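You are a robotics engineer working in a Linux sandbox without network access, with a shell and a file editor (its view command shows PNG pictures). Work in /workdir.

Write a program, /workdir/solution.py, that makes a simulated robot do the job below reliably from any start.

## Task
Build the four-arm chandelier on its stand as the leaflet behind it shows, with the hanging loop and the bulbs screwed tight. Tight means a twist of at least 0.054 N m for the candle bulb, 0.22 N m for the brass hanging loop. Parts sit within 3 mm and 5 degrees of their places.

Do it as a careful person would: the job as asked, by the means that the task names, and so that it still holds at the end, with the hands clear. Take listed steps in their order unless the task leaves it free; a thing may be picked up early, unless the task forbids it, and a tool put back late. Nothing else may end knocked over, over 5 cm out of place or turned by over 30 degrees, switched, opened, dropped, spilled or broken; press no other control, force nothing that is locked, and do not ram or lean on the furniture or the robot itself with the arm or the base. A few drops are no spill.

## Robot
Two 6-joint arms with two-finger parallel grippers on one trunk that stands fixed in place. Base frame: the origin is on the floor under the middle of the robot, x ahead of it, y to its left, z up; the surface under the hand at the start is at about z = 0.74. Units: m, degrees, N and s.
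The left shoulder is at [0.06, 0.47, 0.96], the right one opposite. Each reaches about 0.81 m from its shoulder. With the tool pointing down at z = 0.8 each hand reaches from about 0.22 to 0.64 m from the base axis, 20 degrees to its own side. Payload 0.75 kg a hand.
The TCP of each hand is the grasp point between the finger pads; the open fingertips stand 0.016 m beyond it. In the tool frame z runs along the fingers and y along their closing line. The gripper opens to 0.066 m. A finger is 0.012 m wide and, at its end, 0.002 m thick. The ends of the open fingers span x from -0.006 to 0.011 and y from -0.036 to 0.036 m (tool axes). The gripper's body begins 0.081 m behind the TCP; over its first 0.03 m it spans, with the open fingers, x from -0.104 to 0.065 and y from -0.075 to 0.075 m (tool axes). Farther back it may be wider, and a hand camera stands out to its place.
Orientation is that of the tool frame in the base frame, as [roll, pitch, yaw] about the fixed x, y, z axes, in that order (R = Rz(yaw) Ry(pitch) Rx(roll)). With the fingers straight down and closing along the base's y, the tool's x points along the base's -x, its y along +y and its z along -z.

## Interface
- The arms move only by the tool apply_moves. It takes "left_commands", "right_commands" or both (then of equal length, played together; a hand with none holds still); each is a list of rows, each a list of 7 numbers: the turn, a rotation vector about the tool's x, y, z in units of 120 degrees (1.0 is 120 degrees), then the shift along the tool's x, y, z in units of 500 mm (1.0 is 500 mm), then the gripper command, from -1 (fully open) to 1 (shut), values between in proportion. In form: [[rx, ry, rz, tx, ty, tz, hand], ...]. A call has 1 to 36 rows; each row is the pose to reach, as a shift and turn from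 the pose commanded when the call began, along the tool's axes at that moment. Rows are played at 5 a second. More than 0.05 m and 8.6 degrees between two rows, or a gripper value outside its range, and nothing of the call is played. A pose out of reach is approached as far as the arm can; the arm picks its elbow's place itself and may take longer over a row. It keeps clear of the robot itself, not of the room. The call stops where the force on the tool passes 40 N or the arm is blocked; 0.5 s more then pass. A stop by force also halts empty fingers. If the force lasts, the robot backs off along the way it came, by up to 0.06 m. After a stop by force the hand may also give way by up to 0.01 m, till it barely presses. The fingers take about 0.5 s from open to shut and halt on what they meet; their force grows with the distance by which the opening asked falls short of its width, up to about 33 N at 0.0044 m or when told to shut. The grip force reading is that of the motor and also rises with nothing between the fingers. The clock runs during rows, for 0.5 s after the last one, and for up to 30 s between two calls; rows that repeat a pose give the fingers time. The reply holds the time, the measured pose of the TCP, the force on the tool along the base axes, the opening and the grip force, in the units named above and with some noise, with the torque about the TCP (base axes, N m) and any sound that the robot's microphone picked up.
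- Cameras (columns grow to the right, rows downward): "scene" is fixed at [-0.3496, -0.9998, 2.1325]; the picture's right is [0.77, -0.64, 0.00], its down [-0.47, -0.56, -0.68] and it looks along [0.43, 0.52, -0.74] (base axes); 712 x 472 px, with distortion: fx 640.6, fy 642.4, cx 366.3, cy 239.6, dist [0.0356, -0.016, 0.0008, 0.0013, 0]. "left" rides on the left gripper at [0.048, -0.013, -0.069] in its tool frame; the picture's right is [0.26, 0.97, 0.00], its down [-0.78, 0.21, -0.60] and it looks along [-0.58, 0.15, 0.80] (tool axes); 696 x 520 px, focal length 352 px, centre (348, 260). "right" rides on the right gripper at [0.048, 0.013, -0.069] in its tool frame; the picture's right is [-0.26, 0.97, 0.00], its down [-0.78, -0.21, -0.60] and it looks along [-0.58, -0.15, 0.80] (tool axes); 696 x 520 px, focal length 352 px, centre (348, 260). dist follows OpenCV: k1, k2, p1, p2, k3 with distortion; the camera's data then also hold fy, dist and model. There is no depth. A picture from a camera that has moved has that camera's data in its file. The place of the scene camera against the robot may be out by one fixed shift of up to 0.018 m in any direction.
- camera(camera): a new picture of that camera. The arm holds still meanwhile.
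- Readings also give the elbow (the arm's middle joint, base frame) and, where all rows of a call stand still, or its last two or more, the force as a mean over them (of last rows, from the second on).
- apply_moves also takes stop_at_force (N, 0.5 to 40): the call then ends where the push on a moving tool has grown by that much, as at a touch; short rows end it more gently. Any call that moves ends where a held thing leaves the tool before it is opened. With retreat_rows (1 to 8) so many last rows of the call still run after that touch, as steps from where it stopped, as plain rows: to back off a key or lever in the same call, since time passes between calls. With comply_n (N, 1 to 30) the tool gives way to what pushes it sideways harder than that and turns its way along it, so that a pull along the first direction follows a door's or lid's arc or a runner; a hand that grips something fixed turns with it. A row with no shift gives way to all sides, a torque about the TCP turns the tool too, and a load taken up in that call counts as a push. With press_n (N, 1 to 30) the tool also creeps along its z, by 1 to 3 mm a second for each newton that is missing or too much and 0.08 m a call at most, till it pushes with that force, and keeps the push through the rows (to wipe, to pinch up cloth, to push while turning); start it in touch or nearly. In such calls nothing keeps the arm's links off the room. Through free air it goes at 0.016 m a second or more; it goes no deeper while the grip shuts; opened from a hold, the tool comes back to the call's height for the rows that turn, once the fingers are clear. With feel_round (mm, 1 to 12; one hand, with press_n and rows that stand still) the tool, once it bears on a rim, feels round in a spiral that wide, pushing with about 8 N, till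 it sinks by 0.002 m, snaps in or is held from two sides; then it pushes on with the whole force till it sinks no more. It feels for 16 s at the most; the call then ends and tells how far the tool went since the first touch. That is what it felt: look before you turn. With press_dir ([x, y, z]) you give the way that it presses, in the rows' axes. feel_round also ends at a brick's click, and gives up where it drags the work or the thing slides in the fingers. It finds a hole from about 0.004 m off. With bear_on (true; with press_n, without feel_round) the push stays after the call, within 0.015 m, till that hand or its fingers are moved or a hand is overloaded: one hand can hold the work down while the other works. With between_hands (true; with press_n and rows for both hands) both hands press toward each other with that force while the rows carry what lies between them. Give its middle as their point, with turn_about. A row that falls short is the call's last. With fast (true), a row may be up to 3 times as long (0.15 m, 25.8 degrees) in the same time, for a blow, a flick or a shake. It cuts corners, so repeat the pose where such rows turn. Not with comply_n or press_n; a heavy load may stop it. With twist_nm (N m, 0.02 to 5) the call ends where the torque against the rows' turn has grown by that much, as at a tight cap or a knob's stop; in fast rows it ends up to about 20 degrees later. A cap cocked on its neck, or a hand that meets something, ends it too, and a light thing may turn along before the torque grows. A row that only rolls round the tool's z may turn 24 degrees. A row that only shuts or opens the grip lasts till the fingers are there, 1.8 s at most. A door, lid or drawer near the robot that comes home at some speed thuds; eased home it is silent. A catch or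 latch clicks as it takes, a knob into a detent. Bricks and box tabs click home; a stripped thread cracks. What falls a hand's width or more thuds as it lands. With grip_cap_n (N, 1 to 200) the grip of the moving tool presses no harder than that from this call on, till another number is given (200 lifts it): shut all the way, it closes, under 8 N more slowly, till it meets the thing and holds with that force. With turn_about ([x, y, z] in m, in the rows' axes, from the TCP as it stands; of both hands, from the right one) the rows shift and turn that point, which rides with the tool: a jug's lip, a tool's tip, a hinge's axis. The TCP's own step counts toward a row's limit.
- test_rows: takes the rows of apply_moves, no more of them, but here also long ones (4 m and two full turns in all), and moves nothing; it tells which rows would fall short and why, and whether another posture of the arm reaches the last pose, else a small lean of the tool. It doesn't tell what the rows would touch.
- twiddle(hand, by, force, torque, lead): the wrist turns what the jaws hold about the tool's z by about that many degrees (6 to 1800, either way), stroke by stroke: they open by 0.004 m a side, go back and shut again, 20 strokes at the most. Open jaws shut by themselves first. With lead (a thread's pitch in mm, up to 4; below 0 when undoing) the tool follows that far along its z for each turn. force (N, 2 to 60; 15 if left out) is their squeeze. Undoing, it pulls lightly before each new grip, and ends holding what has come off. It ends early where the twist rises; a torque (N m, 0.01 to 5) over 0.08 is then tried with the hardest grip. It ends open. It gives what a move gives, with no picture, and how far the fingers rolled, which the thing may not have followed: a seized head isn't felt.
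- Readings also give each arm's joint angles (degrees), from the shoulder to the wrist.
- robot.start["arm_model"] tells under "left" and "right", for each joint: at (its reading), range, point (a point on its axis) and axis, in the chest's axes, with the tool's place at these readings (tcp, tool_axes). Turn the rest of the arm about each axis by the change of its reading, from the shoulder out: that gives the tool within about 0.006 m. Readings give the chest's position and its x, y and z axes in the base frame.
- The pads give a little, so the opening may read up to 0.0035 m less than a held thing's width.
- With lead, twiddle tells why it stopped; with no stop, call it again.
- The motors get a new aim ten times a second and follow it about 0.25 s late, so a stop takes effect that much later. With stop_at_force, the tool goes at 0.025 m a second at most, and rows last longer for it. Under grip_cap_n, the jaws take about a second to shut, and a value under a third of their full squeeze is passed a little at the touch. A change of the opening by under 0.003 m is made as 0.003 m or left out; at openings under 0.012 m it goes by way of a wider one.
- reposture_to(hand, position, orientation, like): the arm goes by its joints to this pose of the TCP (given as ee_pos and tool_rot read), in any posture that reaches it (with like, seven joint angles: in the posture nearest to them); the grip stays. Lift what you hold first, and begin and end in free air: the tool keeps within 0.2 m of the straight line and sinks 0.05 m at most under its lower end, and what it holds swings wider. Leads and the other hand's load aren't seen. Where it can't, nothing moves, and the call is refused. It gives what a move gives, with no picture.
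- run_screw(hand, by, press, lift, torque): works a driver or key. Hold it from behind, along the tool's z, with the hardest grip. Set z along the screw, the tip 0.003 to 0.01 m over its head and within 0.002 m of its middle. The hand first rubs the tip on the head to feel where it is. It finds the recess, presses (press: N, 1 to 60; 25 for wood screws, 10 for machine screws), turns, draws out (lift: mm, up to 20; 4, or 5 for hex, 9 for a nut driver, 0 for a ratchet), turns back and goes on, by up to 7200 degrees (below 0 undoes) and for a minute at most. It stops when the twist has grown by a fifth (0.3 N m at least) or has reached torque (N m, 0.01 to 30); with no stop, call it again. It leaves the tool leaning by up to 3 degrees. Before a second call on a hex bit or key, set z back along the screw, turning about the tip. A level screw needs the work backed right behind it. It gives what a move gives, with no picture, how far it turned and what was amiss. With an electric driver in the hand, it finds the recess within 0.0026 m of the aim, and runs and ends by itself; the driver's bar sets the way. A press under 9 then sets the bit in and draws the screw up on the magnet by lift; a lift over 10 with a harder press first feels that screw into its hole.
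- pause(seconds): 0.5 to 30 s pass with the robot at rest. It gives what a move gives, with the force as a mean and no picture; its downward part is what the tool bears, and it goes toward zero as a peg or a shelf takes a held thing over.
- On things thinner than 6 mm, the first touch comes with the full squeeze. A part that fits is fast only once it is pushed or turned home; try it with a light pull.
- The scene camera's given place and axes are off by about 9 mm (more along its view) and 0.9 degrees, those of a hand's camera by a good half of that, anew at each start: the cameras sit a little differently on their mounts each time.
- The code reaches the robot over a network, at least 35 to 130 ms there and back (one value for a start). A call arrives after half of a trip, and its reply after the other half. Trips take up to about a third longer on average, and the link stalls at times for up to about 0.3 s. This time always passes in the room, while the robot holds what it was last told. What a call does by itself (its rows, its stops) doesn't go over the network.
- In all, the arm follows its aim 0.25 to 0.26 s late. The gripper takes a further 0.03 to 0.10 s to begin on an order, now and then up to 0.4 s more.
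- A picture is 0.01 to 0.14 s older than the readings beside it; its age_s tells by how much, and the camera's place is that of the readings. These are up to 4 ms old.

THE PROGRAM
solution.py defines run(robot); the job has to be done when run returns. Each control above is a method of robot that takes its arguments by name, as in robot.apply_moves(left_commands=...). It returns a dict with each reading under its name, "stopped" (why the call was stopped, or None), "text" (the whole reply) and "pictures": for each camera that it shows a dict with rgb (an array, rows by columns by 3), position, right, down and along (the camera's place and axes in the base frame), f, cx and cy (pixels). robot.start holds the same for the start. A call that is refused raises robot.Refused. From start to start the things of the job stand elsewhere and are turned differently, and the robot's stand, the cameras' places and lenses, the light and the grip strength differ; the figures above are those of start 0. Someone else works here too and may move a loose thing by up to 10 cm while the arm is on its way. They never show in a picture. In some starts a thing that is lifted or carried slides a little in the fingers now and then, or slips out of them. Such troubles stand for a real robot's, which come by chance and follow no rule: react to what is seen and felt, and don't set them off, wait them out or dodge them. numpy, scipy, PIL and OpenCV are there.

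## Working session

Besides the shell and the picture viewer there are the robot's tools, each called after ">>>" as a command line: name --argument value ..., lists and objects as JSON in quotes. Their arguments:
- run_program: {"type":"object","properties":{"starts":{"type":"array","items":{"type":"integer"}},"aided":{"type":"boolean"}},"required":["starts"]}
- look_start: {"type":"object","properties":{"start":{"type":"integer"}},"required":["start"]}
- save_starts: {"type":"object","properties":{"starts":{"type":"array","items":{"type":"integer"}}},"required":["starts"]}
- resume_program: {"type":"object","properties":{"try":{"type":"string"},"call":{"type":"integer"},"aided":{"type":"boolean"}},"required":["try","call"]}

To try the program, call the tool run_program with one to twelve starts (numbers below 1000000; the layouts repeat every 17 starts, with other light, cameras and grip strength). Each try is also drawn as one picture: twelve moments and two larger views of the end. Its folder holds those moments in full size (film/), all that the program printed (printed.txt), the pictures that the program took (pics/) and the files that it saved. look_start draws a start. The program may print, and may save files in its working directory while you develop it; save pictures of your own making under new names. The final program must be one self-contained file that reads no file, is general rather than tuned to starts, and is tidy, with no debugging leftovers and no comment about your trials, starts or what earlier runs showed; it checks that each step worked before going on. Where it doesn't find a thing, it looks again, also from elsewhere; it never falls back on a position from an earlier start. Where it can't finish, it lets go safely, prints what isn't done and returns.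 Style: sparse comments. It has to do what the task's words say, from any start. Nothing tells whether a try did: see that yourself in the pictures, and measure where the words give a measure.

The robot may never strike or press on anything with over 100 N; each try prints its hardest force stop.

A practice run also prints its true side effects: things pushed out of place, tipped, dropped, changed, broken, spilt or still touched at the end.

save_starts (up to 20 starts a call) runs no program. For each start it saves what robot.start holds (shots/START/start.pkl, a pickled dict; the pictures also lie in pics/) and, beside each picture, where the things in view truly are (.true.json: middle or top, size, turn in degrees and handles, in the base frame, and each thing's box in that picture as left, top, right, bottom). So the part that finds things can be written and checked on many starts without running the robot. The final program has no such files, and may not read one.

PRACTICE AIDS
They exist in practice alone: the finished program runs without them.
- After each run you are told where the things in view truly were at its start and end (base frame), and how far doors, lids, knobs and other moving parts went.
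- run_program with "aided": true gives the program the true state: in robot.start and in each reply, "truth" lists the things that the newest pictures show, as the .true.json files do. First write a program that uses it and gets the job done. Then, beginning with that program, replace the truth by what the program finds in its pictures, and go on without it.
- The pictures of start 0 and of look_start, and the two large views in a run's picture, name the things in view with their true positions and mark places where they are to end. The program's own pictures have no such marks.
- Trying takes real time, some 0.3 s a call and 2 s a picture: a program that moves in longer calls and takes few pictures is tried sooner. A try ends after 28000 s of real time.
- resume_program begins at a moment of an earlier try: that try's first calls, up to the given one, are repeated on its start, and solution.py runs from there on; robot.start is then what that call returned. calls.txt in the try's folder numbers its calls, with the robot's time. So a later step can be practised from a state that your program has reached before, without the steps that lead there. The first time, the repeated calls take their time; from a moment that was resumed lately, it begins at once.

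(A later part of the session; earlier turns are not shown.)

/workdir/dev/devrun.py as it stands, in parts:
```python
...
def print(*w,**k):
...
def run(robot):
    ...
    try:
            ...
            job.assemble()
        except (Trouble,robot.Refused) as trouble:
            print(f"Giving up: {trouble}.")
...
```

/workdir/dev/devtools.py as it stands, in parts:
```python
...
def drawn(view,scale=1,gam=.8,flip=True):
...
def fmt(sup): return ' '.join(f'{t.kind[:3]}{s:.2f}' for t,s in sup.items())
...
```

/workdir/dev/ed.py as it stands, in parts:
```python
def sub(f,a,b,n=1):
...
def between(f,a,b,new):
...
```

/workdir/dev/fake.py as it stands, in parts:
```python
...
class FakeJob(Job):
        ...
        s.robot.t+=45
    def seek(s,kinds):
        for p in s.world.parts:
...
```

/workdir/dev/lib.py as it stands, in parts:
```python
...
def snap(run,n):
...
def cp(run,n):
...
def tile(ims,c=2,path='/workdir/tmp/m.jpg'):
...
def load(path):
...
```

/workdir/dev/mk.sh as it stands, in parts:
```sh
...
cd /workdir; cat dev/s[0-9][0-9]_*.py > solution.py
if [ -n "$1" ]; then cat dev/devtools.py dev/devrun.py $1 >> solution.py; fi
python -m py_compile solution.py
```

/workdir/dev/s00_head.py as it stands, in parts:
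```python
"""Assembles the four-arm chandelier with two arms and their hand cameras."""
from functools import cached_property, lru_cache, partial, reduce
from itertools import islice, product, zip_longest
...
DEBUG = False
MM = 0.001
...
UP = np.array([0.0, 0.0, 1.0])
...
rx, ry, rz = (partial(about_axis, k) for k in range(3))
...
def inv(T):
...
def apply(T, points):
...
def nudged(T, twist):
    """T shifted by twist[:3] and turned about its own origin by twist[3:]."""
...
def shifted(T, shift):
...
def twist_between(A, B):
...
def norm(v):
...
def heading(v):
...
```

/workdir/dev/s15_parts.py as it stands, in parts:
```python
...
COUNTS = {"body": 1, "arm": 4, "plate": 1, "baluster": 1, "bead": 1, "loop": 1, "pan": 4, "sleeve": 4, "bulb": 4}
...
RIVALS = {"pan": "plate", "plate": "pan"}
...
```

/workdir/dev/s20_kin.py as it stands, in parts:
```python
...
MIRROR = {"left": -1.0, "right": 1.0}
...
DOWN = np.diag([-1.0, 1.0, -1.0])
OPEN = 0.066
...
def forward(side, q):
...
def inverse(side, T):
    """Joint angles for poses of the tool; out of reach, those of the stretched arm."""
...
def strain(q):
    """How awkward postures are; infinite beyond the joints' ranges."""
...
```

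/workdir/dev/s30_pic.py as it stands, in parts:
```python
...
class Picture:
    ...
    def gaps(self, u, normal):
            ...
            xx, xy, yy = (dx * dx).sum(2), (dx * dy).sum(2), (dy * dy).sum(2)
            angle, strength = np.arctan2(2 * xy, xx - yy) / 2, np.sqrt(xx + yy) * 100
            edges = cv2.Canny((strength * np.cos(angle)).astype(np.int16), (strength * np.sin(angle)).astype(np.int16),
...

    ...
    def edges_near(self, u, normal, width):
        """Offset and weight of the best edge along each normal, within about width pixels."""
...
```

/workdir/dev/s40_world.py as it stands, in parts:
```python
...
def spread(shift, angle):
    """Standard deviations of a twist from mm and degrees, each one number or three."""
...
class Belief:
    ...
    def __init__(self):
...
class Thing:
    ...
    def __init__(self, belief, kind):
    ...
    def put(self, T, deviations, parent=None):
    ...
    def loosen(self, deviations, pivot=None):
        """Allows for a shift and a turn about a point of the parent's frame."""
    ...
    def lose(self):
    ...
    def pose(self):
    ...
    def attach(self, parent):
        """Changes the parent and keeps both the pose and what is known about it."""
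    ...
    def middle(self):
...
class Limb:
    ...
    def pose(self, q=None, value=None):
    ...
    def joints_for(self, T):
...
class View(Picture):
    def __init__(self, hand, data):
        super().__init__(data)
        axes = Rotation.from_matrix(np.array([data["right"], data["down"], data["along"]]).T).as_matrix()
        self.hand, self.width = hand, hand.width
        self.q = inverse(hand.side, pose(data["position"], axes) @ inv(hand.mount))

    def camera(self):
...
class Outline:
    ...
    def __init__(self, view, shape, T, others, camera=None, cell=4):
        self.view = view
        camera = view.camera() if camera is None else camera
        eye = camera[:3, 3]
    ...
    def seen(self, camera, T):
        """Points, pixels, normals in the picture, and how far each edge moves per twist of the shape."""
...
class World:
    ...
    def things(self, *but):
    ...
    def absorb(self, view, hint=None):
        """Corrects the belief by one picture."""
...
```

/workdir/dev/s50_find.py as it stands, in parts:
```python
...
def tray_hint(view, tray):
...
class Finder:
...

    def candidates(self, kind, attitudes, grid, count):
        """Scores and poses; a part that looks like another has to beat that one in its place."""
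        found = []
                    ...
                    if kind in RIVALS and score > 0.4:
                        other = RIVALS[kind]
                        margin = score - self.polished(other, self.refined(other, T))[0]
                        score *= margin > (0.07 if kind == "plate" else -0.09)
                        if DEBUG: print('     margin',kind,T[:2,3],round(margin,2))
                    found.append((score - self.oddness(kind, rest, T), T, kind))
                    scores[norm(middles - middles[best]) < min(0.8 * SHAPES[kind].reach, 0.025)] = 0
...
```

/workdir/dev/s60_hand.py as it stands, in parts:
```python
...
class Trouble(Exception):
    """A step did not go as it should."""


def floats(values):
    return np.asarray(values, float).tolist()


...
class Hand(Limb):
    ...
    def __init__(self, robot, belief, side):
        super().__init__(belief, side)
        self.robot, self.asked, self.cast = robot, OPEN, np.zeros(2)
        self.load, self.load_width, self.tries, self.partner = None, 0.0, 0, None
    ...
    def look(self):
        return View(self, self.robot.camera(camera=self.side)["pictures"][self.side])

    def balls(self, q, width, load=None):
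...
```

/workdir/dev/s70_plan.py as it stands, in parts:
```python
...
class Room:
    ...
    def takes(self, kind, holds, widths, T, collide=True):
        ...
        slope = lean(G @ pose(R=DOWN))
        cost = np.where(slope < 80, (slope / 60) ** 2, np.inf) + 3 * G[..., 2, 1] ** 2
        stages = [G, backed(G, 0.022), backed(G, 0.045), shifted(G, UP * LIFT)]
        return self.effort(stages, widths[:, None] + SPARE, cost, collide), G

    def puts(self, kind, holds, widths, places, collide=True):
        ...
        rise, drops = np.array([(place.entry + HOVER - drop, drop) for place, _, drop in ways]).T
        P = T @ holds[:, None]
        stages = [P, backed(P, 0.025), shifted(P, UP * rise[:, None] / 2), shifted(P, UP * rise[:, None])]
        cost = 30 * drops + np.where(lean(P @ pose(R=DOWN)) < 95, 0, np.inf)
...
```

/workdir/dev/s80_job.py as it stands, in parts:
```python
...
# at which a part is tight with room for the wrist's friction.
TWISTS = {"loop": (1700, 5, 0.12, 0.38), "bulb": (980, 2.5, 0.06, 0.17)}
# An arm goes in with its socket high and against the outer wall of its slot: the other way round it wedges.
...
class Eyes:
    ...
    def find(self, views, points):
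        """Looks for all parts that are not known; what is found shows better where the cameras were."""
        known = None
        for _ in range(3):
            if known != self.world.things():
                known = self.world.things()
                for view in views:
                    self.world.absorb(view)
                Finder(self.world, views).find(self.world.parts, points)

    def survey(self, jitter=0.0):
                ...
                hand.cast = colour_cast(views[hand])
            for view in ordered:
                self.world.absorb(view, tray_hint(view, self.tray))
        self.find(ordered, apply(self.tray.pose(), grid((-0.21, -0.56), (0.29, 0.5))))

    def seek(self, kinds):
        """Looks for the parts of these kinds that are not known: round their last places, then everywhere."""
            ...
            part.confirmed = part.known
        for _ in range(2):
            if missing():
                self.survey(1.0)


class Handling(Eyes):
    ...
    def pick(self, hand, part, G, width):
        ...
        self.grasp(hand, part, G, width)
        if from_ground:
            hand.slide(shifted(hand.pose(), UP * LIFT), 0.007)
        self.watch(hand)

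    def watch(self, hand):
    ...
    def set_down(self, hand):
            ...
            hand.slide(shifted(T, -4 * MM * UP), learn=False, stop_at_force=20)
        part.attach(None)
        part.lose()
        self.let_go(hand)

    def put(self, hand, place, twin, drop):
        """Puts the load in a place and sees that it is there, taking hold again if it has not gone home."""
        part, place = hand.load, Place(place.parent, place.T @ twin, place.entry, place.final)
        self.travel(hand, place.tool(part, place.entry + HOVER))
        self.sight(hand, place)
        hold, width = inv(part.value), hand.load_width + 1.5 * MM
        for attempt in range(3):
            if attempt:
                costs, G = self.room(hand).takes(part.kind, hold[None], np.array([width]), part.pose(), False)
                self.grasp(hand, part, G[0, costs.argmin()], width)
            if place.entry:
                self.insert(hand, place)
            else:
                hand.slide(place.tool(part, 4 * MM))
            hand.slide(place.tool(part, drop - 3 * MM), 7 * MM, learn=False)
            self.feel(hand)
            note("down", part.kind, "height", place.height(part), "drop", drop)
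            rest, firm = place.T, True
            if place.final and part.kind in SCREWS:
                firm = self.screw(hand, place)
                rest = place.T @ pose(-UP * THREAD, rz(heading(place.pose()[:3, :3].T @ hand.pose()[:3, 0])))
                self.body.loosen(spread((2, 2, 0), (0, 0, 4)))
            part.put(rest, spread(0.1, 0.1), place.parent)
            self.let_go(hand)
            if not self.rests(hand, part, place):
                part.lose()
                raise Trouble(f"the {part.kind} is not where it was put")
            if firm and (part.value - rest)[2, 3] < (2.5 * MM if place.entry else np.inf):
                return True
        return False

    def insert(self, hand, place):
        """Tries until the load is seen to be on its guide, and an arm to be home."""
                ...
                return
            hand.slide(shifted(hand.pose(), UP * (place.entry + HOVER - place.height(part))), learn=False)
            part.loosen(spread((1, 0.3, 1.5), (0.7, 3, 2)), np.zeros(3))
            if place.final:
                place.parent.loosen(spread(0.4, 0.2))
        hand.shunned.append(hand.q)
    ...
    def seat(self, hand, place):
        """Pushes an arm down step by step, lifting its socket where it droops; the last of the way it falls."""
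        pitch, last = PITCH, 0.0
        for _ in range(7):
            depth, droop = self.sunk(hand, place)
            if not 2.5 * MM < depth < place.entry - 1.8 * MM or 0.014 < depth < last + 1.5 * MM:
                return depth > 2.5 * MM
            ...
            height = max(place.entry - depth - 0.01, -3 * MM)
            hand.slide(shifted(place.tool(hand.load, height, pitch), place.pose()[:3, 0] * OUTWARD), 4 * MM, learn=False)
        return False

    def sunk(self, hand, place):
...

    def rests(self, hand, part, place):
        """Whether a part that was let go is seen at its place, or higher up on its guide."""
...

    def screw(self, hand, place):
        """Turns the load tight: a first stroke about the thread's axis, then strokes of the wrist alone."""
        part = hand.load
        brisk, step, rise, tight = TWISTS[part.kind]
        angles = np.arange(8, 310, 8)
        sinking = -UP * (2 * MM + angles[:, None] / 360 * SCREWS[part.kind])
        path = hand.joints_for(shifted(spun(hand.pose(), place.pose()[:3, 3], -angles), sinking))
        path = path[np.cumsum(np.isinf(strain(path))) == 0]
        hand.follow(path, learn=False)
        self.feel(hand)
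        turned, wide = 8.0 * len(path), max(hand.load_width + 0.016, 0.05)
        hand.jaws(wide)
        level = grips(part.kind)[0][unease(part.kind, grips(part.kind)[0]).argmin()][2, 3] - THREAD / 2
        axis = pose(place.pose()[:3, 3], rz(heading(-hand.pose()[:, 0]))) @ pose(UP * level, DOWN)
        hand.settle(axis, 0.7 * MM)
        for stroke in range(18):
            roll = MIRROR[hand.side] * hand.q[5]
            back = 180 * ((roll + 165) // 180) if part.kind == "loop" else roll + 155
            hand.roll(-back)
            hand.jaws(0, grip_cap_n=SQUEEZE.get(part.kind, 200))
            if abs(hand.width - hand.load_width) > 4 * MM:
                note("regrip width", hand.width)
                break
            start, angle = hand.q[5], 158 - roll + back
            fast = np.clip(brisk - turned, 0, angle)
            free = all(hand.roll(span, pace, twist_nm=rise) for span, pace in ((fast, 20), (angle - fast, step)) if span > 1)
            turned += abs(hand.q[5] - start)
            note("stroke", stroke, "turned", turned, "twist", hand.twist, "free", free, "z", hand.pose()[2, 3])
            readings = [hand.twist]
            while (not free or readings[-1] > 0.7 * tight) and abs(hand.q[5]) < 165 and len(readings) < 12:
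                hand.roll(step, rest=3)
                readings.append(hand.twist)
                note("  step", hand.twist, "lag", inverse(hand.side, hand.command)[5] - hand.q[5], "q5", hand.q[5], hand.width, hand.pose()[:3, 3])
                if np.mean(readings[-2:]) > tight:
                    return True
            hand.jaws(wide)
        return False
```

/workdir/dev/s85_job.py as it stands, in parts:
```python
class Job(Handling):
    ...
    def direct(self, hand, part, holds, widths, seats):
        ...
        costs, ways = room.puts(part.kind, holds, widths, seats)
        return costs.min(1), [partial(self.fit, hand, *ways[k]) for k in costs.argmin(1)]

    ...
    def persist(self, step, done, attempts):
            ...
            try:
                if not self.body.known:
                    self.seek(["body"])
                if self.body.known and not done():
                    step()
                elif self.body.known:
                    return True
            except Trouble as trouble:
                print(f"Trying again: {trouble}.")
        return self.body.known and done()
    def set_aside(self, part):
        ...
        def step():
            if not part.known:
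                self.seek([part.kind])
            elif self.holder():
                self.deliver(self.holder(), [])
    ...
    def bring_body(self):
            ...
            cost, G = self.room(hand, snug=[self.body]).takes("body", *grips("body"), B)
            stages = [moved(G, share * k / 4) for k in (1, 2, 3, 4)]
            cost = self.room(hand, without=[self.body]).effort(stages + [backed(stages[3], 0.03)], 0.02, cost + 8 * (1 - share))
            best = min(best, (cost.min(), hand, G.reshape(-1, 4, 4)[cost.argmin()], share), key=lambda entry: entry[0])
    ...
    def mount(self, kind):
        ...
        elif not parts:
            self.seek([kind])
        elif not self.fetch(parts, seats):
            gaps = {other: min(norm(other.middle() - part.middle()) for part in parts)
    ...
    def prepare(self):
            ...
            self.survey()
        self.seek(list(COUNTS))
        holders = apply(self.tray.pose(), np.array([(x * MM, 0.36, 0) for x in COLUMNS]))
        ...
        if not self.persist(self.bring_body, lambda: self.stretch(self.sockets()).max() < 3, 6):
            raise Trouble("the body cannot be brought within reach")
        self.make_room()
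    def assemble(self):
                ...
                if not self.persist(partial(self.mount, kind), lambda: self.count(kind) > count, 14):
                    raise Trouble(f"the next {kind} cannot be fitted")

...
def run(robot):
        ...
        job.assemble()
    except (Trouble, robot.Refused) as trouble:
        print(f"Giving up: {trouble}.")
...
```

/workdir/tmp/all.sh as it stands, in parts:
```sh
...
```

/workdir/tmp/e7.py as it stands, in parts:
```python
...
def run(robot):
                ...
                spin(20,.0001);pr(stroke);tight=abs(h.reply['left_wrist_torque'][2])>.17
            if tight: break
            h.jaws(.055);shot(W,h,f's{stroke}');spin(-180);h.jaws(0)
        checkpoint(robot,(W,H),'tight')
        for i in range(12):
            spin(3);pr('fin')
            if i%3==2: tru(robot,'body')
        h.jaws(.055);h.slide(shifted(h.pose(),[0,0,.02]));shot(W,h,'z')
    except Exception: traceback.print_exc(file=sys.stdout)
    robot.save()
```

```bash
cd /workdir; cp -r dev bak/dev_026; cd dev; cat ed.py; cat > /tmp/e1.py <<'E'
from ed import *
sub('s00_head.py','from functools import','import weakref\nfrom functools import')
sub('s40_world.py','''        self.view = view
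        camera = view''','''        self.view = weakref.proxy(view)
        camera = view''')
sub('s40_world.py','''    def __init__(self, hand, data):
        super().__init__(data)
        axes = Rotation.from_matrix(np.array([data["right"], data["down"], data["along"]]).T).as_matrix()
        self.hand, self.width = hand, hand.width
        self.q = inverse(hand.side, pose(data["position"], axes) @ inv(hand.mount))
''','''    def __init__(self, hand, data, q):
        super().__init__(data)
        self.hand, self.width, self.q = hand, hand.width, q
''')
sub('s60_hand.py','''        return View(self, self.robot.camera(camera=self.side)["pictures"][self.side])
''','''        data = self.robot.camera(camera=self.side)["pictures"][self.side]
        axes = Rotation.from_matrix(np.array([data["right"], data["down"], data["along"]]).T).as_matrix()
        camera, self.looks = pose(data["position"], axes), self.looks + 1
        self.mount = nudged(self.mount, twist_between(self.mount, inv(forward(self.side, self.q)) @ camera) / self.looks)
        return View(self, data, inverse(self.side, camera @ inv(self.mount)))
''')
sub('s60_hand.py','self.robot, self.asked, self.cast = robot, OPEN, np.zeros(2)','self.robot, self.asked, self.cast, self.looks = robot, OPEN, np.zeros(2), 0')
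sub('s60_hand.py','''    """A step did not go as it should."""
''','''    """A step did not go as it should."""


class Hopeless(Exception):
    """The job cannot be finished."""
''')
# planning
sub('s70_plan.py','''np.inf) + 3 * G[..., 2, 1] ** 2
''','''np.inf) + 3 * G[..., 2, 1] ** 2
        cost += 6 * (np.abs(G[..., 2, 1]) > 0.4) * (kind == "arm")
''')
sub('s70_plan.py','''        P = T @ holds[:, None]
''','''        P = shifted(T, UP * 2.5 * MM * (not places[0].entry)) @ holds[:, None]
''')
f='s80_job.py'
sub(f,'''        known = None
        for _ in range(3):
            if known != self.world.things():
                known = self.world.things()
                for view in views:
                    self.world.absorb(view)
''','''        known, doubtful = None, [part for part in self.world.parts if not part.known and part.kind in RIVALS]
        for attempt in range(3):
            if known != self.world.things():
                known = self.world.things()
                for view in views:
                    self.world.absorb(view)
                for part in doubtful * (attempt == 1):
                    part.known = False
''')
sub(f,'''            for view in ordered:
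                self.world.absorb(view, tray_hint(view, self.tray))
''','''            for view in ordered:
                self.world.absorb(view, tray_hint(view, self.tray))
            for view in ordered:
                self.world.absorb(view)
''')
sub(f,'def seek(self, kinds):','def seek(self, kinds, surveys):')
sub(f,'''        for _ in range(2):
            if missing():
                self.survey(1.0)
''','''        for _ in range(surveys):
            if missing():
                self.survey(1.0)
''')
sub(f,'''        if from_ground:
            hand.slide(shifted(hand.pose(), UP * LIFT), 0.007)
        self.watch(hand)
''','''        start = hand.pose()
        if from_ground and not hand.slide(shifted(start, UP * LIFT), 0.007):
            self.feel(hand)
            hand.slide(start, learn=False)
            hand.shunned.append(hand.q)
            self.abandon(hand)
            raise Trouble(f"the {part.kind} is stuck")
        self.watch(hand)
''')
sub(f,'''        part.attach(None)
        part.lose()
        self.let_go(hand)
''','''        self.abandon(hand)

    def abandon(self, hand):
        hand.load.attach(None)
        hand.load.lose()
        self.let_go(hand)
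''')
between(f,'    def put(self, hand, place, twin, drop):','    def insert(','''    def put(self, hand, place, twin, drop):
        """Puts the load in a place and sees that it is there, taking hold again if it has not gone home."""
        part, place = hand.load, Place(place.parent, place.T @ twin, place.entry, place.final)
        self.travel(hand, place.tool(part, place.entry + HOVER))
        self.sight(hand, place)
        hold, width = inv(part.value), hand.load_width + 1.5 * MM
        for attempt in range(3):
            if attempt:
                costs, G = self.room(hand).takes(part.kind, hold[None], np.array([width]), part.pose(), False)
                if np.isinf(costs.min()):
                    break
                self.grasp(hand, part, G[0, costs.argmin()], width)
            if place.entry:
                self.insert(hand, place)
            else:
                hand.slide(place.tool(part, 4 * MM))
            hand.slide(place.tool(part, drop - 3 * MM), 7 * MM, learn=False)
            self.feel(hand)
            note("down", part.kind, "height", place.height(part), "drop", drop)
            if place.final and part.kind in SCREWS:
                return self.screw(hand, place)
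            part.put(place.T, spread(0.1, 0.1), place.parent)
            self.let_go(hand)
            if self.standoff(hand, part, place) < (2.5 if place.final and part.kind == "arm" else 8) * MM:
                if place.final and part.kind != "arm":
                    part.put(place.T, spread(0.6, 0.5), place.parent)
                return True
        return False

''')
sub(f,'''            hand.slide(shifted(hand.pose(), UP * (place.entry + HOVER - place.height(part))), learn=False)
''','''            hand.slide(shifted(hand.pose(), UP * (place.entry + HOVER - place.height(part))), learn=False)
            if arm and self.sunk(hand, place)[0] > 2.5 * MM:
                return
''')
sub(f,'''        pitch, last = PITCH, 0.0
''','''        pitch, last, enough = PITCH, 0.0, place.entry - (1.8 if place.final else 7) * MM
''')
sub(f,'2.5 * MM < depth < place.entry - 1.8 * MM or','2.5 * MM < depth < enough or')
sub(f,'''4 * MM, learn=False)
        return False
''','''4 * MM, learn=False)
        return last > 9 * MM
''')
between(f,'    def rests(self, hand, part, place):','    def screw(','''    def standoff(self, hand, part, place):
        """How high above its place a part that was let go is seen."""
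        rest, views = part.value, self.viewpoints(part.middle(), (0.16, 0.22))
        plays = [spread((0.5, 0.5, 4), (1, 1, 2)), spread((2, 2, 8), (4, 4, 20))]
        if not place.entry:
            plays = [spread((1, 1, 0.3), (1, 1, 4)), spread((6, 6, 0.5), (2, 2, 20))]
        for view in (self.view_from(*next(views)) if attempt else hand.look() for attempt in range(3)):
            part.put(rest, spread(0.1, 0.1), place.parent)
            support = self.world.spot(view, part, plays)
            miss = apply(part.value, part.shape.middle) - apply(rest, part.shape.middle)
            note("rests", part.kind, support, twist_between(rest, part.value))
            steady = not place.final or self.locate(view)
            if support > 0.38 and (not place.entry or norm(miss[:2]) < 4 * MM and miss[2] > -6 * MM):
                if not steady:
                    self.body.lose()
                return miss[2]
        part.lose()
        raise Trouble(f"the {part.kind} is not where it was put")

''')
s=open(f).read();s=s[:s.index('    def screw(')]+'''    def screw(self, hand, place):
        """Starts the load on its thread with one wide turn, tightens it and sees that it sits there."""
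        part, angles = hand.load, np.arange(8, 310, 8)
        sinking = -UP * (2 * MM + angles[:, None] / 360 * SCREWS[part.kind])
        path = hand.joints_for(shifted(spun(hand.pose(), place.pose()[:3, 3], -angles), sinking))
        path = path[np.cumsum(np.isinf(strain(path))) == 0]
        hand.follow(path, learn=False)
        self.feel(hand)
        hand.load = None
        part.put(place.T, spread(0.5, 0.5), place.parent)
        tight = self.tighten(hand, part.kind, place, 8.0 * len(path))
        rest = place.T @ pose(-UP * THREAD, rz(heading(place.pose()[:3, :3].T @ hand.pose()[:3, 0])))
        part.put(rest, spread(0.1, 0.1), place.parent)
        self.body.loosen(spread((2, 2, 0), (0, 0, 4)))
        self.let_go(hand)
        self.standoff(hand, part, place)
        part.put(rest, spread(0.6, (0.5, 0.5, 8)), place.parent)
        return tight

    def tighten(self, hand, kind, place, turned):
        """Strokes of the wrist alone, with the tool on the thread's axis, until the twist is reached."""
        brisk, step, rise, tight = TWISTS[kind]
        holds, widths = grips(kind)
        level, width = holds[unease(kind, holds).argmin(), 2, 3] - 2 * MM, widths[unease(kind, holds).argmin()]
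        for stroke in range(20):
            hand.jaws(max(width + 0.015, 0.05))
            point = place.pose()[:3, 3] + UP * (level - min(turned / 360 * SCREWS[kind], THREAD))
            if not stroke or norm(point - hand.pose()[:3, 3]) > 2.5 * MM:
                hand.settle(pose(point, rz(heading(-hand.pose()[:, 0])) @ DOWN), 0.7 * MM)
            roll = MIRROR[hand.side] * hand.q[5]
            back = 180 * ((roll + 165) // 180) if kind == "loop" else roll + 155
            hand.roll(-back)
            hand.jaws(0, grip_cap_n=SQUEEZE.get(kind, 200))
            if not -6 * MM < hand.width - width < 4 * MM:
                note("regrip width", hand.width)
                break
            start, angle = hand.q[5], 158 - roll + back
            fast = np.clip(brisk - turned, 0, angle)
            free = all(hand.roll(span, pace, twist_nm=rise) for span, pace in ((fast, 20), (angle - fast, step)) if span > 1)
            turned += abs(hand.q[5] - start)
            note("stroke", stroke, "turned", turned, "twist", hand.twist, "free", free, "off", (hand.pose()[:3, 3] - point) * 1000)
            readings = [hand.twist]
            while (not free or readings[-1] > 0.7 * tight) and abs(hand.q[5]) < 165 and len(readings) < 12:
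                hand.roll(step, rest=3)
                readings.append(hand.twist)
                note("  step", hand.twist, "lag", inverse(hand.side, hand.command)[5] - hand.q[5], "q5", hand.q[5], hand.width)
                if np.mean(readings[-2:]) > tight:
                    return True
        return False
''';open(f,'w').write(s)
f='s85_job.py'
sub(f,'''        return costs.min(1), [partial(self.fit''','''        costs += 2.5 * (hand is self.left and part.kind == "arm")
        return costs.min(1), [partial(self.fit''')
sub(f,'''                if not self.body.known:
                    self.seek(["body"])
                if self.body.known and not done():
                    step()
                elif self.body.known:
                    return True
''','''                if not self.body.known:
                    self.seek(["body"], 3)
                if not self.body.known:
                    raise Hopeless("the body is nowhere to be seen")
                if done():
                    return True
                step()
''')
sub(f,'''            if not part.known:
                self.seek([part.kind])
            elif self.holder():''','''            if not part.known:
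                self.seek([part.kind], 0)
            elif self.holder():''')
sub(f,'''            self.seek([kind])
''','''            self.seek([kind], 3)
            if not any(part.kind == kind for part in self.loose()):
                raise Hopeless(f"the next {kind} is nowhere to be seen")
''')
sub(f,'self.seek(list(COUNTS))','self.seek(list(COUNTS), 1)')
sub(f,'raise Trouble("the body cannot be brought within reach")','raise Hopeless("the body cannot be brought within reach")')
sub(f,'raise Trouble(f"the next {kind} cannot be fitted")','raise Hopeless(f"the next {kind} cannot be fitted")')
sub(f,'except (Trouble, robot.Refused) as trouble:','except (Hopeless, Trouble, robot.Refused) as trouble:')
sub('devrun.py','except (Trouble,robot.Refused)','except (Hopeless,Trouble,robot.Refused)')
sub(f,'''            stages = [moved(G, share * k / 4) for k in (1, 2, 3, 4)]
''','''            cost += ((62 - hand.joints_for(G)[..., 2]).clip(0) / 10) ** 2
            stages = [moved(G, share * k / 4) for k in (1, 2, 3, 4)]
''')
sub('fake.py','def seek(s,kinds):','def seek(s,kinds,n):')
E
python /tmp/e1.py 2>&1 || (cp /tmp/e1.py e1.py; python e1.py; rm e1.py); sed -n 60,110p fake.py; grep -h -B1 -A3 "free False" ../runs/02[0-6]*/log.txt | grep -E "stroke" | awk '{for(i=1;i<=NF;i++) if($i=="turned") printf "%d ", $(i+1)}'
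```

```text
def sub(f,a,b,n=1):
    s=open(f).read();assert s.count(a)>=1,(f,a);open(f,'w').write(s.replace(a,b) if n==0 else s.replace(a,b,n))
def between(f,a,b,new):
    s=open(f).read();i=s.index(a);j=s.index(b,i) if b else len(s);open(f,'w').write(s[:i]+new+s[j:])
Traceback (most recent call last):
  File "/tmp/e1.py", line 1, in <module>
    from ed import *
ModuleNotFoundError: No module named 'ed'
    def travel(s,hand,T):
        if not hand.partner.load and T is not s.home[hand]: s.park(hand.partner)
        room=s.room(hand,partner=True);p=room.route(hand.joints_for(T))
        if p is None: note('   NO ROUTE');return super().travel(hand,T)
        g=room.gap(*hand.balls(np.vstack([hand.q,p]),max(hand.width,hand.asked),hand.load))
        if g.min()<.003: note('   tight route',g[0],g.min(),g[-1])
        if len(p)>30: note('   long route',len(p))
        if not hand.exact: hand.anchor()
        hand.follow(p)
    relays=0
    def fetch(s,parts,seats,hands=None):
        ok=super().fetch(parts,seats,hands)
        if not ok and os.environ.get('WHY'):
            for part in parts:
                holds,widths=grips(part.kind);print('WHY',part.kind,part.middle().round(3),'axis',part.pose()[:3,2].round(2),'x',part.pose()[:3,0].round(2))
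                for hand in s.hands:
                    room=s.room(hand,snug=[part]);T=levelled(part.kind,part.pose())
                    a=room.takes(part.kind,holds,widths,T,False)[0].min(1);b=room.takes(part.kind,holds,widths,T)[0].min(1)
                    c=s.room(hand,without=s.world.parts,snug=[]).takes(part.kind,holds,widths,T)[0].min(1)
                    print(' ',hand.side,'ik',{k:round(float(v),1) for k,v in enumerate(a) if np.isfinite(v)},'\n   bare',{k:round(float(v),1) for k,v in enumerate(c) if np.isfinite(v)},'\n   all',{k:round(float(v),1) for k,v in enumerate(b) if np.isfinite(v)})
                    if hand is s.right or part.kind=='arm':
                        a=room.takes(part.kind,holds,widths,T,False)[0];c=s.room(hand,without=s.world.parts,snug=[]).takes(part.kind,holds,widths,T)[0]
                        for o in s.world.parts:
                            d=s.room(hand,without=[x for x in s.world.parts if x is not o],snug=[part]).takes(part.kind,holds,widths,T)[0]
                            if np.isfinite(d).sum()<np.isfinite(c).sum(): print('   blocker',o.kind,o.middle().round(3),np.isfinite(c).sum(),'->',np.isfinite(d).sum())
                    if seats and hand is s.right: print('   direct',{k:round(float(v),1) for k,v in enumerate(s.direct(hand,part,holds,widths,seats)[0]) if np.isfinite(v)})
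            raise RuntimeError
        return ok
def note(*w):
    if w[0] in QUIET: return
    print(f'[{R.t:4.0f} {time.process_time()-t0:5.1f}]',*map(fm,w))
QUIET=('     settle','sunk','room','watch','shut','grasp','probe','down','rests','stroke','  step')
for n in sys.argv[1:]:
    print('=== layout',n);t0=time.process_time()
    R=Fake();J=FakeJob(R,pickle.load(open(f'/workdir/tmp/lay{n}.pkl','rb')))
    if os.environ.get('ARMS'): SEATS_=dict(SEATS);J.assemble=lambda:[J.persist(partial(J.mount,'arm'),lambda:J.count('arm')>c,10) for c in range(4)]
    try: J.prepare();J.assemble()
    except Exception: traceback.print_exc(file=sys.stdout)
    J.finish();print('SUMMARY',n,'fitted',len(J.fitted),'sim',round(R.t),'calls',R.n,'looks',J.looks,'relays',J.relays,'cpu',round(time.process_time()-t0))
1817 1098 145 55 1092 1813 1816 1084 1082 1067 2 67 1814 1826 1080 1082 1817 98 1816 1066 
```

```bash
cd /workdir; for f in runs/02[0-6]*/log.txt; do a=$(grep -E "stroke.*free True" $f | awk '{for(i=1;i<=NF;i++) if($i=="twist") printf "%d ", $(i+1)*100}'); [ -n "$a" ] && echo $f $a | cut -c6-170; done; grep -h -A5 "stroke.*free False" runs/026_start{3,6,8,10}/log.txt | grep -E "stroke|step" | cut -c14-60 | awk '{printf "%s%s ", ($1=="stroke"||$2=="stroke"?"\n":""), ($1=="step"?$2:$2=="step"?$3:$0)}'
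```

```text
026_start10/log.txt 4 7 6 3 3 9 6 8 -1 0 9 5
026_start15/log.txt 5 7 5 8 7 7 6 10
026_start3/log.txt 7 8 8 11 5 4 4 3 -1 6 0 1 8 8
026_start4/log.txt 6 4 5 8 5 6 7 9
026_start6/log.txt 2 8 1 8 6 3 4 7 3 2 0 9
026_start7/log.txt 11 7 3 2 0 5 4 4
026_start8/log.txt 7 6 5 1 1 5 3 9 5 -1
troke 8 turned 1816.8621 twist -0.1969 free Fal 0.2036 0.2644 0.3191 0.4023 0.4598 troke 2 turned 1084.2955 twist -0.0368 free Fal 0.1949 0.2229 troke 2 turned 1082.8582 twist -0.1600 free Fal 0.2861 0.2695 troke 2 turned 1067.5996 twist -0.1190 free Fal 0.1517 0.1316 0.0837 0.2213 0.3706 troke 0 turned 2.5756 twist -0.0153 free False  0.0384 0.1303 0.2395 troke 0 turned 67.8600 twist -0.0605 free False 0.1010 0.0717 0.1510 0.0372 0.2301 troke 8 turned 1826.0559 twist 0.0113 free Fals 0.3002 0.3401 0.4396 troke 2 turned 1080.4150 twist -0.1436 free Fal 0.3393 0.4540 troke 2 turned 1082.6475 twist -0.0019 free Fal 0.3347 0.3624 troke 8 turned 1816.0431 twist -0.1888 free Fal 0.2275 0.2288 0.3020 0.3929 0.4612 troke 2 turned 1066.7383 twist -0.0979 free Fal 0.1400 0.1489 0.0946 0.1486 0.1463 troke 8 turned 1817.0353 twist -0.0280 free Fal 0.1998 0.1932 0.2865 0.3237 0.3669 troke 2 turned 1098.5918 twist -0.0482 free Fal 0.2477 0.2599 troke 0 turned 145.6012 twist -0.1275 free Fals 0.1296 0.1086 0.1178 0.1588 0.2323 troke 0 turned 55.8303 twist -0.1000 free False 0.1099 0.1567 0.4208 troke 2 turned 1092.1873 twist -0.1393 free Fal 0.3063 0.2278 
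```

```bash
cd /workdir/dev; cat > e2.py <<'E'
from ed import *
f='s80_job.py'
sub('s00_head.py','import weakref\n','import weakref\nfrom contextlib import suppress\n')
sub(f,'0.06, 0.17)','0.06, 0.2)')
sub(f,'''        self.standoff(hand, part, place)
        part.put(rest, spread(0.6, (0.5, 0.5, 8)), place.parent)
        return tight
''','''        if tight:
            view = hand.look()
            self.world.spot(view, part, [spread(0.5, (0.5, 0.5, 8))])
            if not self.locate(view):
                self.body.lose()
        else:
            self.standoff(hand, part, place)
        return tight
''')
sub(f,'''                hand.settle(pose(point, rz(heading(-hand.pose()[:, 0])) @ DOWN), 0.7 * MM)
''','''                with suppress(Trouble):
                    hand.settle(pose(point, rz(heading(-hand.pose()[:, 0])) @ DOWN), 0.7 * MM)
''')
sub(f,'''            start, angle = hand.q[5], 158''','''            if turned > brisk + 360:
                hand.slide(shifted(hand.pose(), -2 * MM * UP), learn=False)
            start, angle = hand.q[5], 158''')
sub(f,'for stroke in range(20):','for stroke in range(24):')
sub('s50_find.py','''                        other = RIVALS[kind]
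                        margin = score - self.polished(other, self.refined(other, T))[0]
                        score *= margin > (0.07 if kind == "plate" else -0.09)
                        if DEBUG: print('     margin',kind,T[:2,3],round(margin,2))
''','''                        score *= self.lead(kind, T, score) > 0
''')
sub('s50_find.py','''    def candidates(''','''    def lead(self, kind, T, score):
        """By how much a part's score beats that of the kind which looks like it, in the same place."""
        other = RIVALS[kind]
        return score - self.polished(other, self.refined(other, T))[0] - (0.07 if kind == "plate" else -0.09)

    def candidates(''')
sub('s50_find.py','''"""Scores and poses; a part that looks like another has to beat that one in its place."""''','''"""Scores and poses of the best fitting places."""''')
E
python e2.py; rm e2.py; cd ..; export OMP_NUM_THREADS=1 OPENBLAS_NUM_THREADS=1; cat > tmp/rv.py <<'E'
exec(open('dev/lib.py').read())
import re
for run in sys.argv[1:]:
    out=[]
    for l in open(f'runs/{run}/log.txt'):
        m=re.match(r'\[\s*\d+ #(\d+)\] grasp (pan|plate) support ([\d.]+)',l)
        if not m: continue
        world,hand,v=snap(run,int(m[1]));world.absorb(v)
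        part=min((p for p in world.things() if p.kind==m[2]),key=lambda p:norm(p.middle()-apply(hand.pose(),UP*.05)))
        t0=time.process_time();part.known=False;F=Finder(world,[v]);s,T=F.polished(part.kind,part.pose())
        out.append(f"{m[2][:2]}#{m[1]} {float(m[3]):.2f}/{F.lead(part.kind,T,s):.2f}")
    print(run[4:],*out,f'{time.process_time()-t0:.1f}s',flush=True)
E
ls runs | grep 026 | xargs -P2 -n1 python tmp/rv.py
```

```text
start1 pa#60 0.73/0.51 pa#76 0.76/0.43 pa#94 0.64/0.22 pl#386 0.91/0.60 pl#535 0.81/0.47 pl#568 0.82/0.45 0.1s
start10 pa#30 0.74/0.45 pa#44 0.71/0.55 pa#59 0.06/0.19 pa#68 0.75/0.50 pl#326 0.95/0.51 pa#498 0.71/0.40 pa#516 0.71/0.40 pa#541 0.71/0.40 pa#561 0.63/0.38 0.1s
start13 pa#30 0.73/0.41 pa#45 0.72/0.42 0.1s
start15 pa#64 0.73/0.50 pa#78 0.75/0.43 pl#327 0.90/0.59 0.1s
start16 pa#426 0.75/0.46 pa#440 0.61/0.49 0.1s
start14 pa#82 0.74/0.37 pa#96 0.76/0.31 pl#289 0.68/0.09 pl#307 0.75/-0.03 pl#355 0.92/0.62 pl#385 0.87/0.17 pl#395 0.89/0.16 0.1s
start3 pa#74 0.77/0.36 pl#270 0.94/0.58 pa#475 0.78/0.54 pa#496 0.69/0.47 pa#525 0.72/0.36 pa#543 0.73/0.40 0.1s
start4 pa#96 0.75/0.50 pa#111 0.18/-0.15 pa#120 0.71/0.21 pa#138 0.73/0.45 pl#353 0.89/0.54 pa#558 0.71/0.29 pa#586 0.80/0.39 pa#605 0.77/0.51 pa#630 0.78/0.58 0.1s
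start6 pl#30 0.92/0.60 pa#44 0.84/0.61 pa#77 0.75/0.44 pl#234 0.90/0.55 pa#386 0.77/0.36 pa#411 0.70/0.50 pa#430 0.78/0.63 pa#453 0.77/0.40 0.1s
start7 pa#99 0.02/0.14 pa#107 0.78/0.46 pa#123 0.78/0.46 pa#164 0.75/0.67 pl#336 0.94/0.61 pa#538 0.78/0.60 pa#550 0.77/0.45 pa#584 0.77/0.72 pa#602 0.75/0.42 pa#632 0.72/0.39 0.1s
start8 pa#60 0.64/0.26 pa#76 0.70/0.44 pl#307 0.91/0.60 pa#489 0.63/0.46 pa#513 0.70/0.35 pa#535 0.71/0.58 pa#559 0.70/0.50 0.1s
start9 pa#63 0.75/0.38 pa#77 0.73/0.44 pa#125 0.78/0.42 pa#144 0.78/0.65 0.1s
```

```bash
cd /workdir; K='zzz' W=110 X='look|settle|locate|shut|deliver|CHECK' python tmp/tr.py 026 14 286 400 | head -60; python dev/mont.py runs/026_start14/v_289.jpg runs/026_start14/v_385.jpg -c 2 -s 0.8
```

```text
287 rests arm 0 0.798 [ 0. -0.2 -0.1 0.4 0.1 0.1] 
287 plan plate right cost 0.530 take 0.059 grip 2 fit 
289 grasp plate support 0.683 moved [-1.5 -0. 0. 0. -0. 0. ] 
294 watch plate 0.792 [-0. 0.2 -0.9 -0.6 -0.8 0.7] 
296 watch plate 0.806 [-0. 0. -0. -0.1 -0. 0.1] 
298 watch plate 0.807 [-0. 0. -0. -0. -0. 0.] 
300 probe plate 0 miss 0.000 depth 0.009 off [-0.001 0.001] w 0.000 
301 sunk plate 0.811 depth 0.009 droop -0.330 off [-0.001 0. ] w 0.000 
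302 down plate height 0.012 drop 0.012 
305 rests plate 0 0.649 [-0.4 1.1 7.6 -0.8 -0.3 -0. ] 
307 grasp plate support 0.750 moved [-0. 0.1 -0.3 0.3 -0.2 -0. ] 
317 PRINT Trying again: the plate was not gripped well. 
323 MISSING plate 
323 MISSING pan 
329 MISSING plate 
329 MISSING pan 
353 found plate [0.276 0.088 0.751] lean 23.000 yaw -2 score 0.960 
353 MISSING pan 
353 plan plate right cost 0.542 take 0.097 grip 1 fit 
355 grasp plate support 0.916 moved [-0.6 -0.5 0. -0.1 0. -0.7] 
366 watch plate 0.829 [-0.3 -0.2 0.9 0.1 -0.3 -0.3] 
368 watch plate 0.892 [-0. 0. -0.1 -0.1 0.2 0.1] 
370 watch plate 0.905 [ 0. 0. -0. -0. 0.1 0.1] 
378 probe plate 0 miss 0.001 depth 0.011 off [-0. -0.] w 0.000 
379 sunk plate 0.878 depth 0.011 droop 0.050 off [-0. -0.] w 0.000 
380 down plate height 0.013 drop 0 
383 rests plate 0 0.867 [-0.2 -0.5 15.9 0.2 -0.1 0. ] 
385 grasp plate support 0.866 moved [-0. 0.3 0.2 -0. 0.1 0. ] 
389 sunk plate 0.769 depth 0.090 droop 0.072 off [ 0. -0.] w 0.000 
390 down plate height 0.014 drop 0 
393 rests plate 0 0.880 [-0.4 -0.3 16.2 -0. 0. 0. ] 
395 grasp plate support 0.893 moved [-0.5 -0.1 0. 0.1 0.1 -0. ] 
```

```bash
cd /workdir; export OMP_NUM_THREADS=1 OPENBLAS_NUM_THREADS=1; bash tmp/all.sh | grep -v berth; grep -h drag tmp/o1.txt tmp/o2.txt | cut -c14-70; cat tmp/rl2 | xargs -P2 -n1 python tmp/fd.py
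```

```text
SUMMARY 0 fitted 20 sim 959 calls 421 looks 157 relays 4 cpu 9
SUMMARY 1 fitted 20 sim 954 calls 421 looks 160 relays 4 cpu 9
SUMMARY 2 fitted 20 sim 1049 calls 460 looks 172 relays 7 cpu 10
SUMMARY 3 fitted 20 sim 971 calls 432 looks 164 relays 5 cpu 10
SUMMARY 4 fitted 20 sim 961 calls 421 looks 157 relays 4 cpu 8
SUMMARY 5 fitted 20 sim 975 calls 430 looks 165 relays 6 cpu 11
SUMMARY 6 fitted 20 sim 931 calls 409 looks 154 relays 4 cpu 8
SUMMARY 7 fitted 20 sim 1063 calls 462 looks 177 relays 6 cpu 15
SUMMARY 9 fitted 20 sim 1043 calls 459 looks 172 relays 7 cpu 11
SUMMARY 13 fitted 20 sim 925 calls 404 looks 153 relays 3 cpu 7
SUMMARY 14 fitted 20 sim 906 calls 400 looks 150 relays 3 cpu 9
SUMMARY 15 fitted 20 sim 965 calls 423 looks 160 relays 4 cpu 9
drag 0.062 right 15.000 turn -14.126 yaw to be 2.419
drag 0.062 right 15.000 turn -43.880 yaw to be 0.538
drag 0.831 right 45.000 turn -4.368 yaw to be 78.020
drag 0.250 right 30.000 turn -42.509 yaw to be 2.014
drag 0.250 right 30.000 turn 43.400 yaw to be 88.236
drag 0.062 right 15.000 turn -25.860 yaw to be 1.670
drag 0.062 right 15.000 turn -28.724 yaw to be 2.637
drag 0.156 right 15.000 turn -42.635 yaw to be 1.892
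drag 0.640 right 45.000 turn 33.669 yaw to be 79.791
drag 0.250 right 30.000 turn -44.202 yaw to be 0.428
drag 0.250 right 30.000 turn -43.255 yaw to be 1.679
drag 0.250 right 30.000 turn 43.616 yaw to be 90.445
start0 | 39s | yaw -0.8
start11 | 39s | yaw -0.8
start2 | 41s | yaw -0.1
start5 | 43s | low body t0 0.52 | yaw 0.1
start1 | 36s | yaw 0.4
start10 | 41s | yaw 0.0
start13 | 40s | yaw -0.1
start14 | 40s | yaw 0.3
start15 | 40s | yaw -0.0 | low baluster t0 0.53
start16 | 47s | low body t0 0.44 | yaw 2.1
start3 | 57s | yaw -0.2
start4 | 46s | low body t0 0.51 | yaw -0.1 | MISS pan[ 278. -145.  756.] t33
start6 | 37s | yaw -0.1
start7 | 43s | yaw -0.5
start8 | 40s | yaw -0.4
start9 | 144s | low body t0 0.50 | yaw 0.3 | low arm t1 0.52 | low arm t1 0.50 | low baluster t0 0.45 | EXTRA loop[647. 145. 777.] l1 s0.52
```

```bash
cd /workdir; export OMP_NUM_THREADS=1 OPENBLAS_NUM_THREADS=1; cat > tmp/pv.py <<'E'
exec(open('dev/lib.py').read())
ims=[]
for a in sys.argv[1:]:
    run,k=a.split(':');world,views=load(f'tmp/sv_{run}.pkl');v=views[int(k)];P=paints(v)
    g=lambda *n:(np.dstack([P[x] for x in n])*255).astype(np.uint8)[::-1,::-1]
    ims+=[cv2.resize(v.rgb[::-1,::-1,::-1],(348,260),interpolation=cv2.INTER_AREA),g('teal','brass','amber'),g('white','ivory','paper'),g('arm','body','body')];print(a,v.hand.side,v.hand.cast)
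tile(ims,4)
E
python tmp/pv.py 026_start9:8 026_start9:9 026_start16:9 026_start4:9 026_start15:8
```

```text
026_start9:8 left [0.   0.03]
026_start9:9 right [0.05 0.04]
026_start16:9 right [0.095 0.045]
026_start4:9 right [-0.005 -0.04 ]
026_start15:8 left [0.01 0.01]
```

View /workdir/tmp/m.jpg

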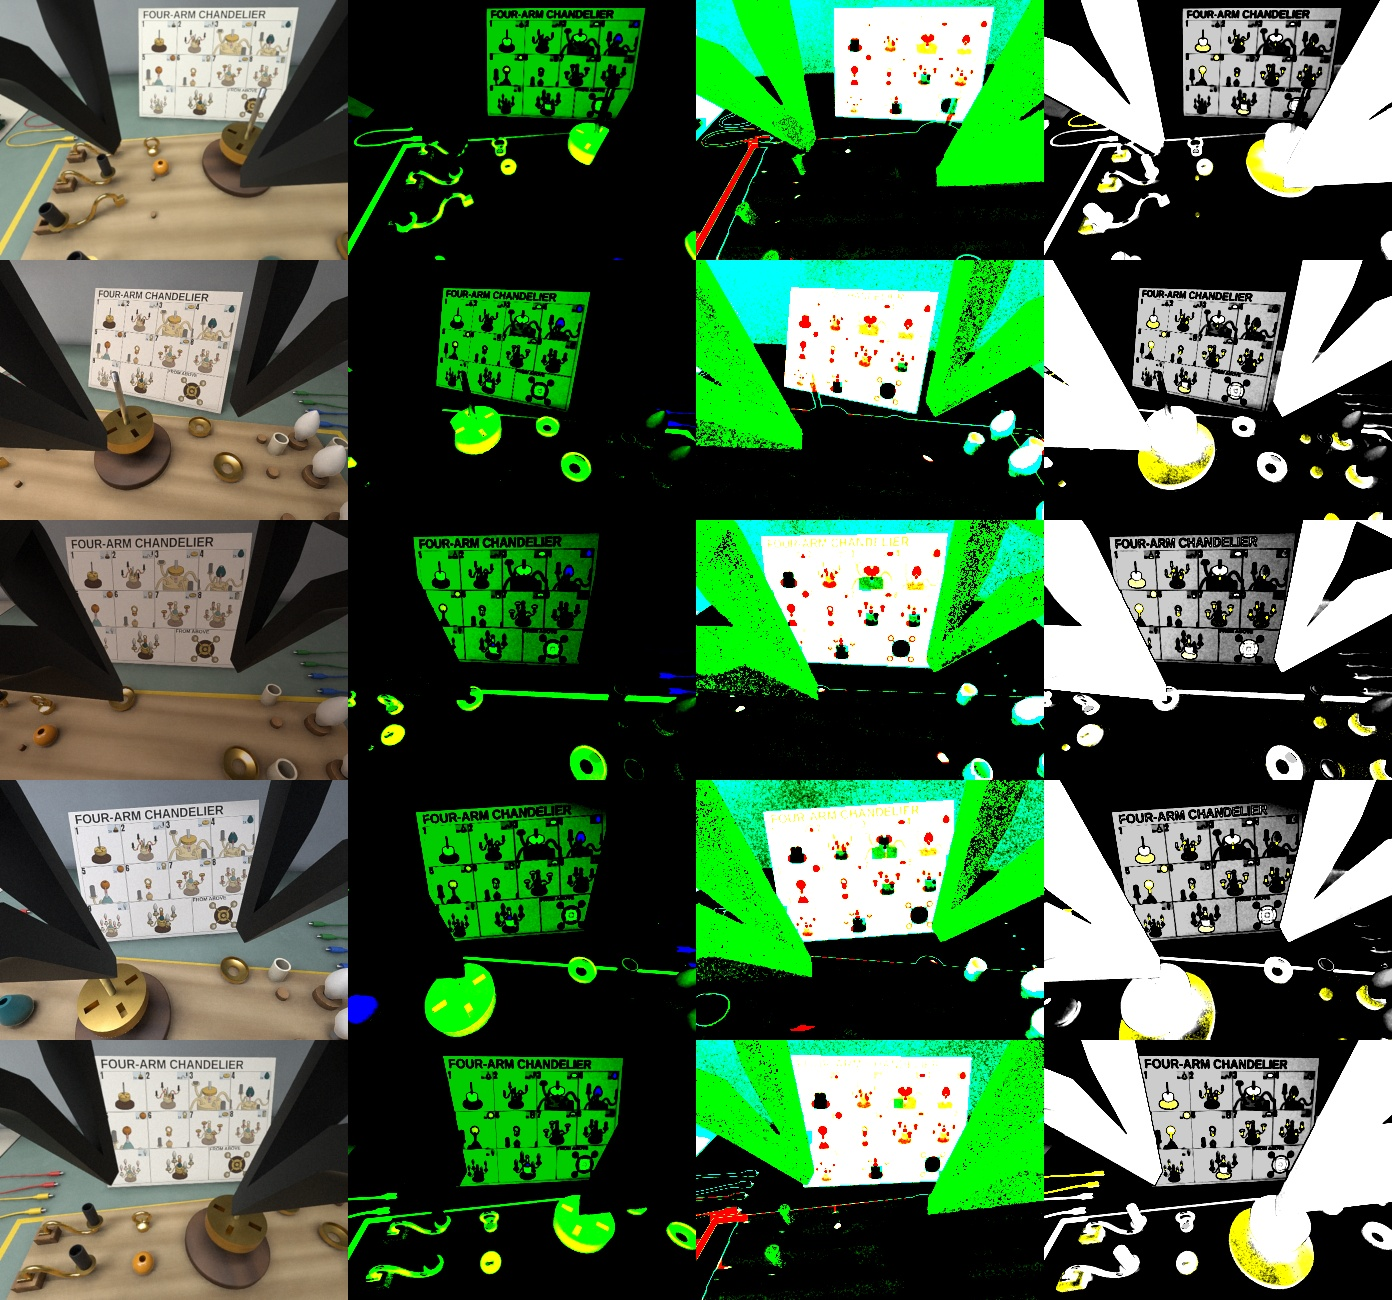

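```bash
cd /workdir; export OMP_NUM_THREADS=1 OPENBLAS_NUM_THREADS=1; cat > tmp/lo.py <<'E'
exec(open('dev/lib.py').read())
run=sys.argv[1];world,views=load(f'tmp/sv_{run}.pkl')
for v in views: Picture.__init__(v,dict(rgb=v.rgb,f=v.f,cx=v.centre[0]+.5,cy=v.centre[1]+.5))
cps=sorted(int(f.split('_')[-1][:-4]) for f in glob.glob(f'runs/{run}/cp_*.pkl'))
J=cp(run,cps[0]);w=J.world;H={h.side:h for h in J.hands}
for v in views: v.hand=H[v.hand.side]
for it in range(2):
  for k,v in enumerate(views):
    w.absorb(v)
    if it: 
        S=[];O=[]
        for t,o in v.outlines.items():
            if t.kind=='finger': continue
            _,u,n,rows=o.seen(v.camera(),t.pose());off,wt=v.edges_near(u,n,1.5);S+=list(np.minimum(2*wt,1));O+=list(np.abs(off[wt>0]))
        print(k,v.hand.side,'strength',np.mean(S).round(2),'off',np.median(O).round(2),'grey',np.median(v.rgb),fmt({t:s for t,s in v.support.items() if len(v.outlines[t])>60}))
tile([drawn(views[int(k)]) for k in sys.argv[2:]] or [drawn(views[0])])
E
python tmp/lo.py 026_start16 | cut -c1-150; python tmp/lo.py 026_start9 2 4 6 8 | cut -c1-150
```

```text
0 left strength 0.97 off 0.54 grey 122.0 tra0.65 bod0.44 arm0.80 arm0.75 arm0.79 bal0.87 pan0.66 pan0.72
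1 right strength 0.97 off 0.47 grey 79.0 tra0.72 pan0.79 pan0.59 pan0.59 sle0.96
2 left strength 0.84 off 0.49 grey 142.0 tra0.71 arm0.79 arm0.80 arm0.84 arm0.06 bal0.87
3 right strength 0.96 off 0.34 grey 73.0 tra0.85 pan0.56 pan0.68 sle0.37
4 left strength 0.97 off 0.38 grey 147.0 tra0.66 arm0.85 arm0.88 loo0.82
5 right strength 0.98 off 0.36 grey 85.0 tra0.67 pan0.60 sle0.94
6 left strength 0.9 off 0.47 grey 109.0 tra0.67 arm0.74 arm0.80 arm0.78 arm0.14 bal0.86
7 right strength 0.97 off 0.47 grey 79.0 tra0.74 pan0.55 pan0.60 pan0.73 sle0.42
8 left strength 0.99 off 0.42 grey 130.0 tra0.61 arm0.75 arm0.81 loo0.85 pan0.78
9 right strength 0.95 off 0.48 grey 75.0 tra0.63 pan0.68 pan0.55 sle0.96 sle0.98
10 left strength 0.89 off 0.63 grey 131.0 tra0.58 bod0.39 arm0.77 arm0.79 arm0.13 pla0.77 bal0.78 pan0.70
11 right strength 0.95 off 0.45 grey 74.0 tra0.80 bod0.81 pla0.36 pan0.62 pan0.73 pan0.52 pan0.68 sle0.83 sle0.35
0 left strength 0.9 off 0.68 grey 114.0 tra0.51 bod0.78 arm0.13 arm0.74 arm0.74 arm0.65 pan0.52 pan0.49
1 right strength 0.98 off 0.42 grey 103.0 tra0.78 bod0.46 pan0.76 pan0.66 pan0.66 pan0.76 sle0.93
2 left strength 0.91 off 0.61 grey 132.0 tra0.66 arm0.19 arm0.72 arm0.66 arm0.72 pla0.72
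3 right strength 0.98 off 0.33 grey 89.0 tra0.85 pan0.76 sle0.83
4 left strength 0.8 off 0.57 grey 148.0 tra0.50 arm0.18 arm0.76
5 right strength 0.98 off 0.2 grey 102.0 tra0.86 pan0.71 sle0.89
6 left strength 0.85 off 0.77 grey 106.0 tra0.64 arm0.16 arm0.43 arm0.62 pla0.78
7 right strength 0.99 off 0.28 grey 94.0 tra0.82 pan0.80 pan0.85 pan0.74
8 left strength 0.84 off 0.64 grey 135.0 tra0.41 bod0.82 arm0.14 arm0.71 arm0.57
9 right strength 0.95 off 0.39 grey 107.0 tra0.78 bod0.38 pan0.73 pan0.73 sle0.90
10 left strength 0.96 off 0.69 grey 114.0 tra0.57 bod0.79 arm0.68 arm0.57 arm0.69 bal0.39
11 right strength 0.98 off 0.5 grey 112.0 tra0.80 bod0.41 bal0.52 pan0.83 pan0.81 pan0.67 pan0.70
```

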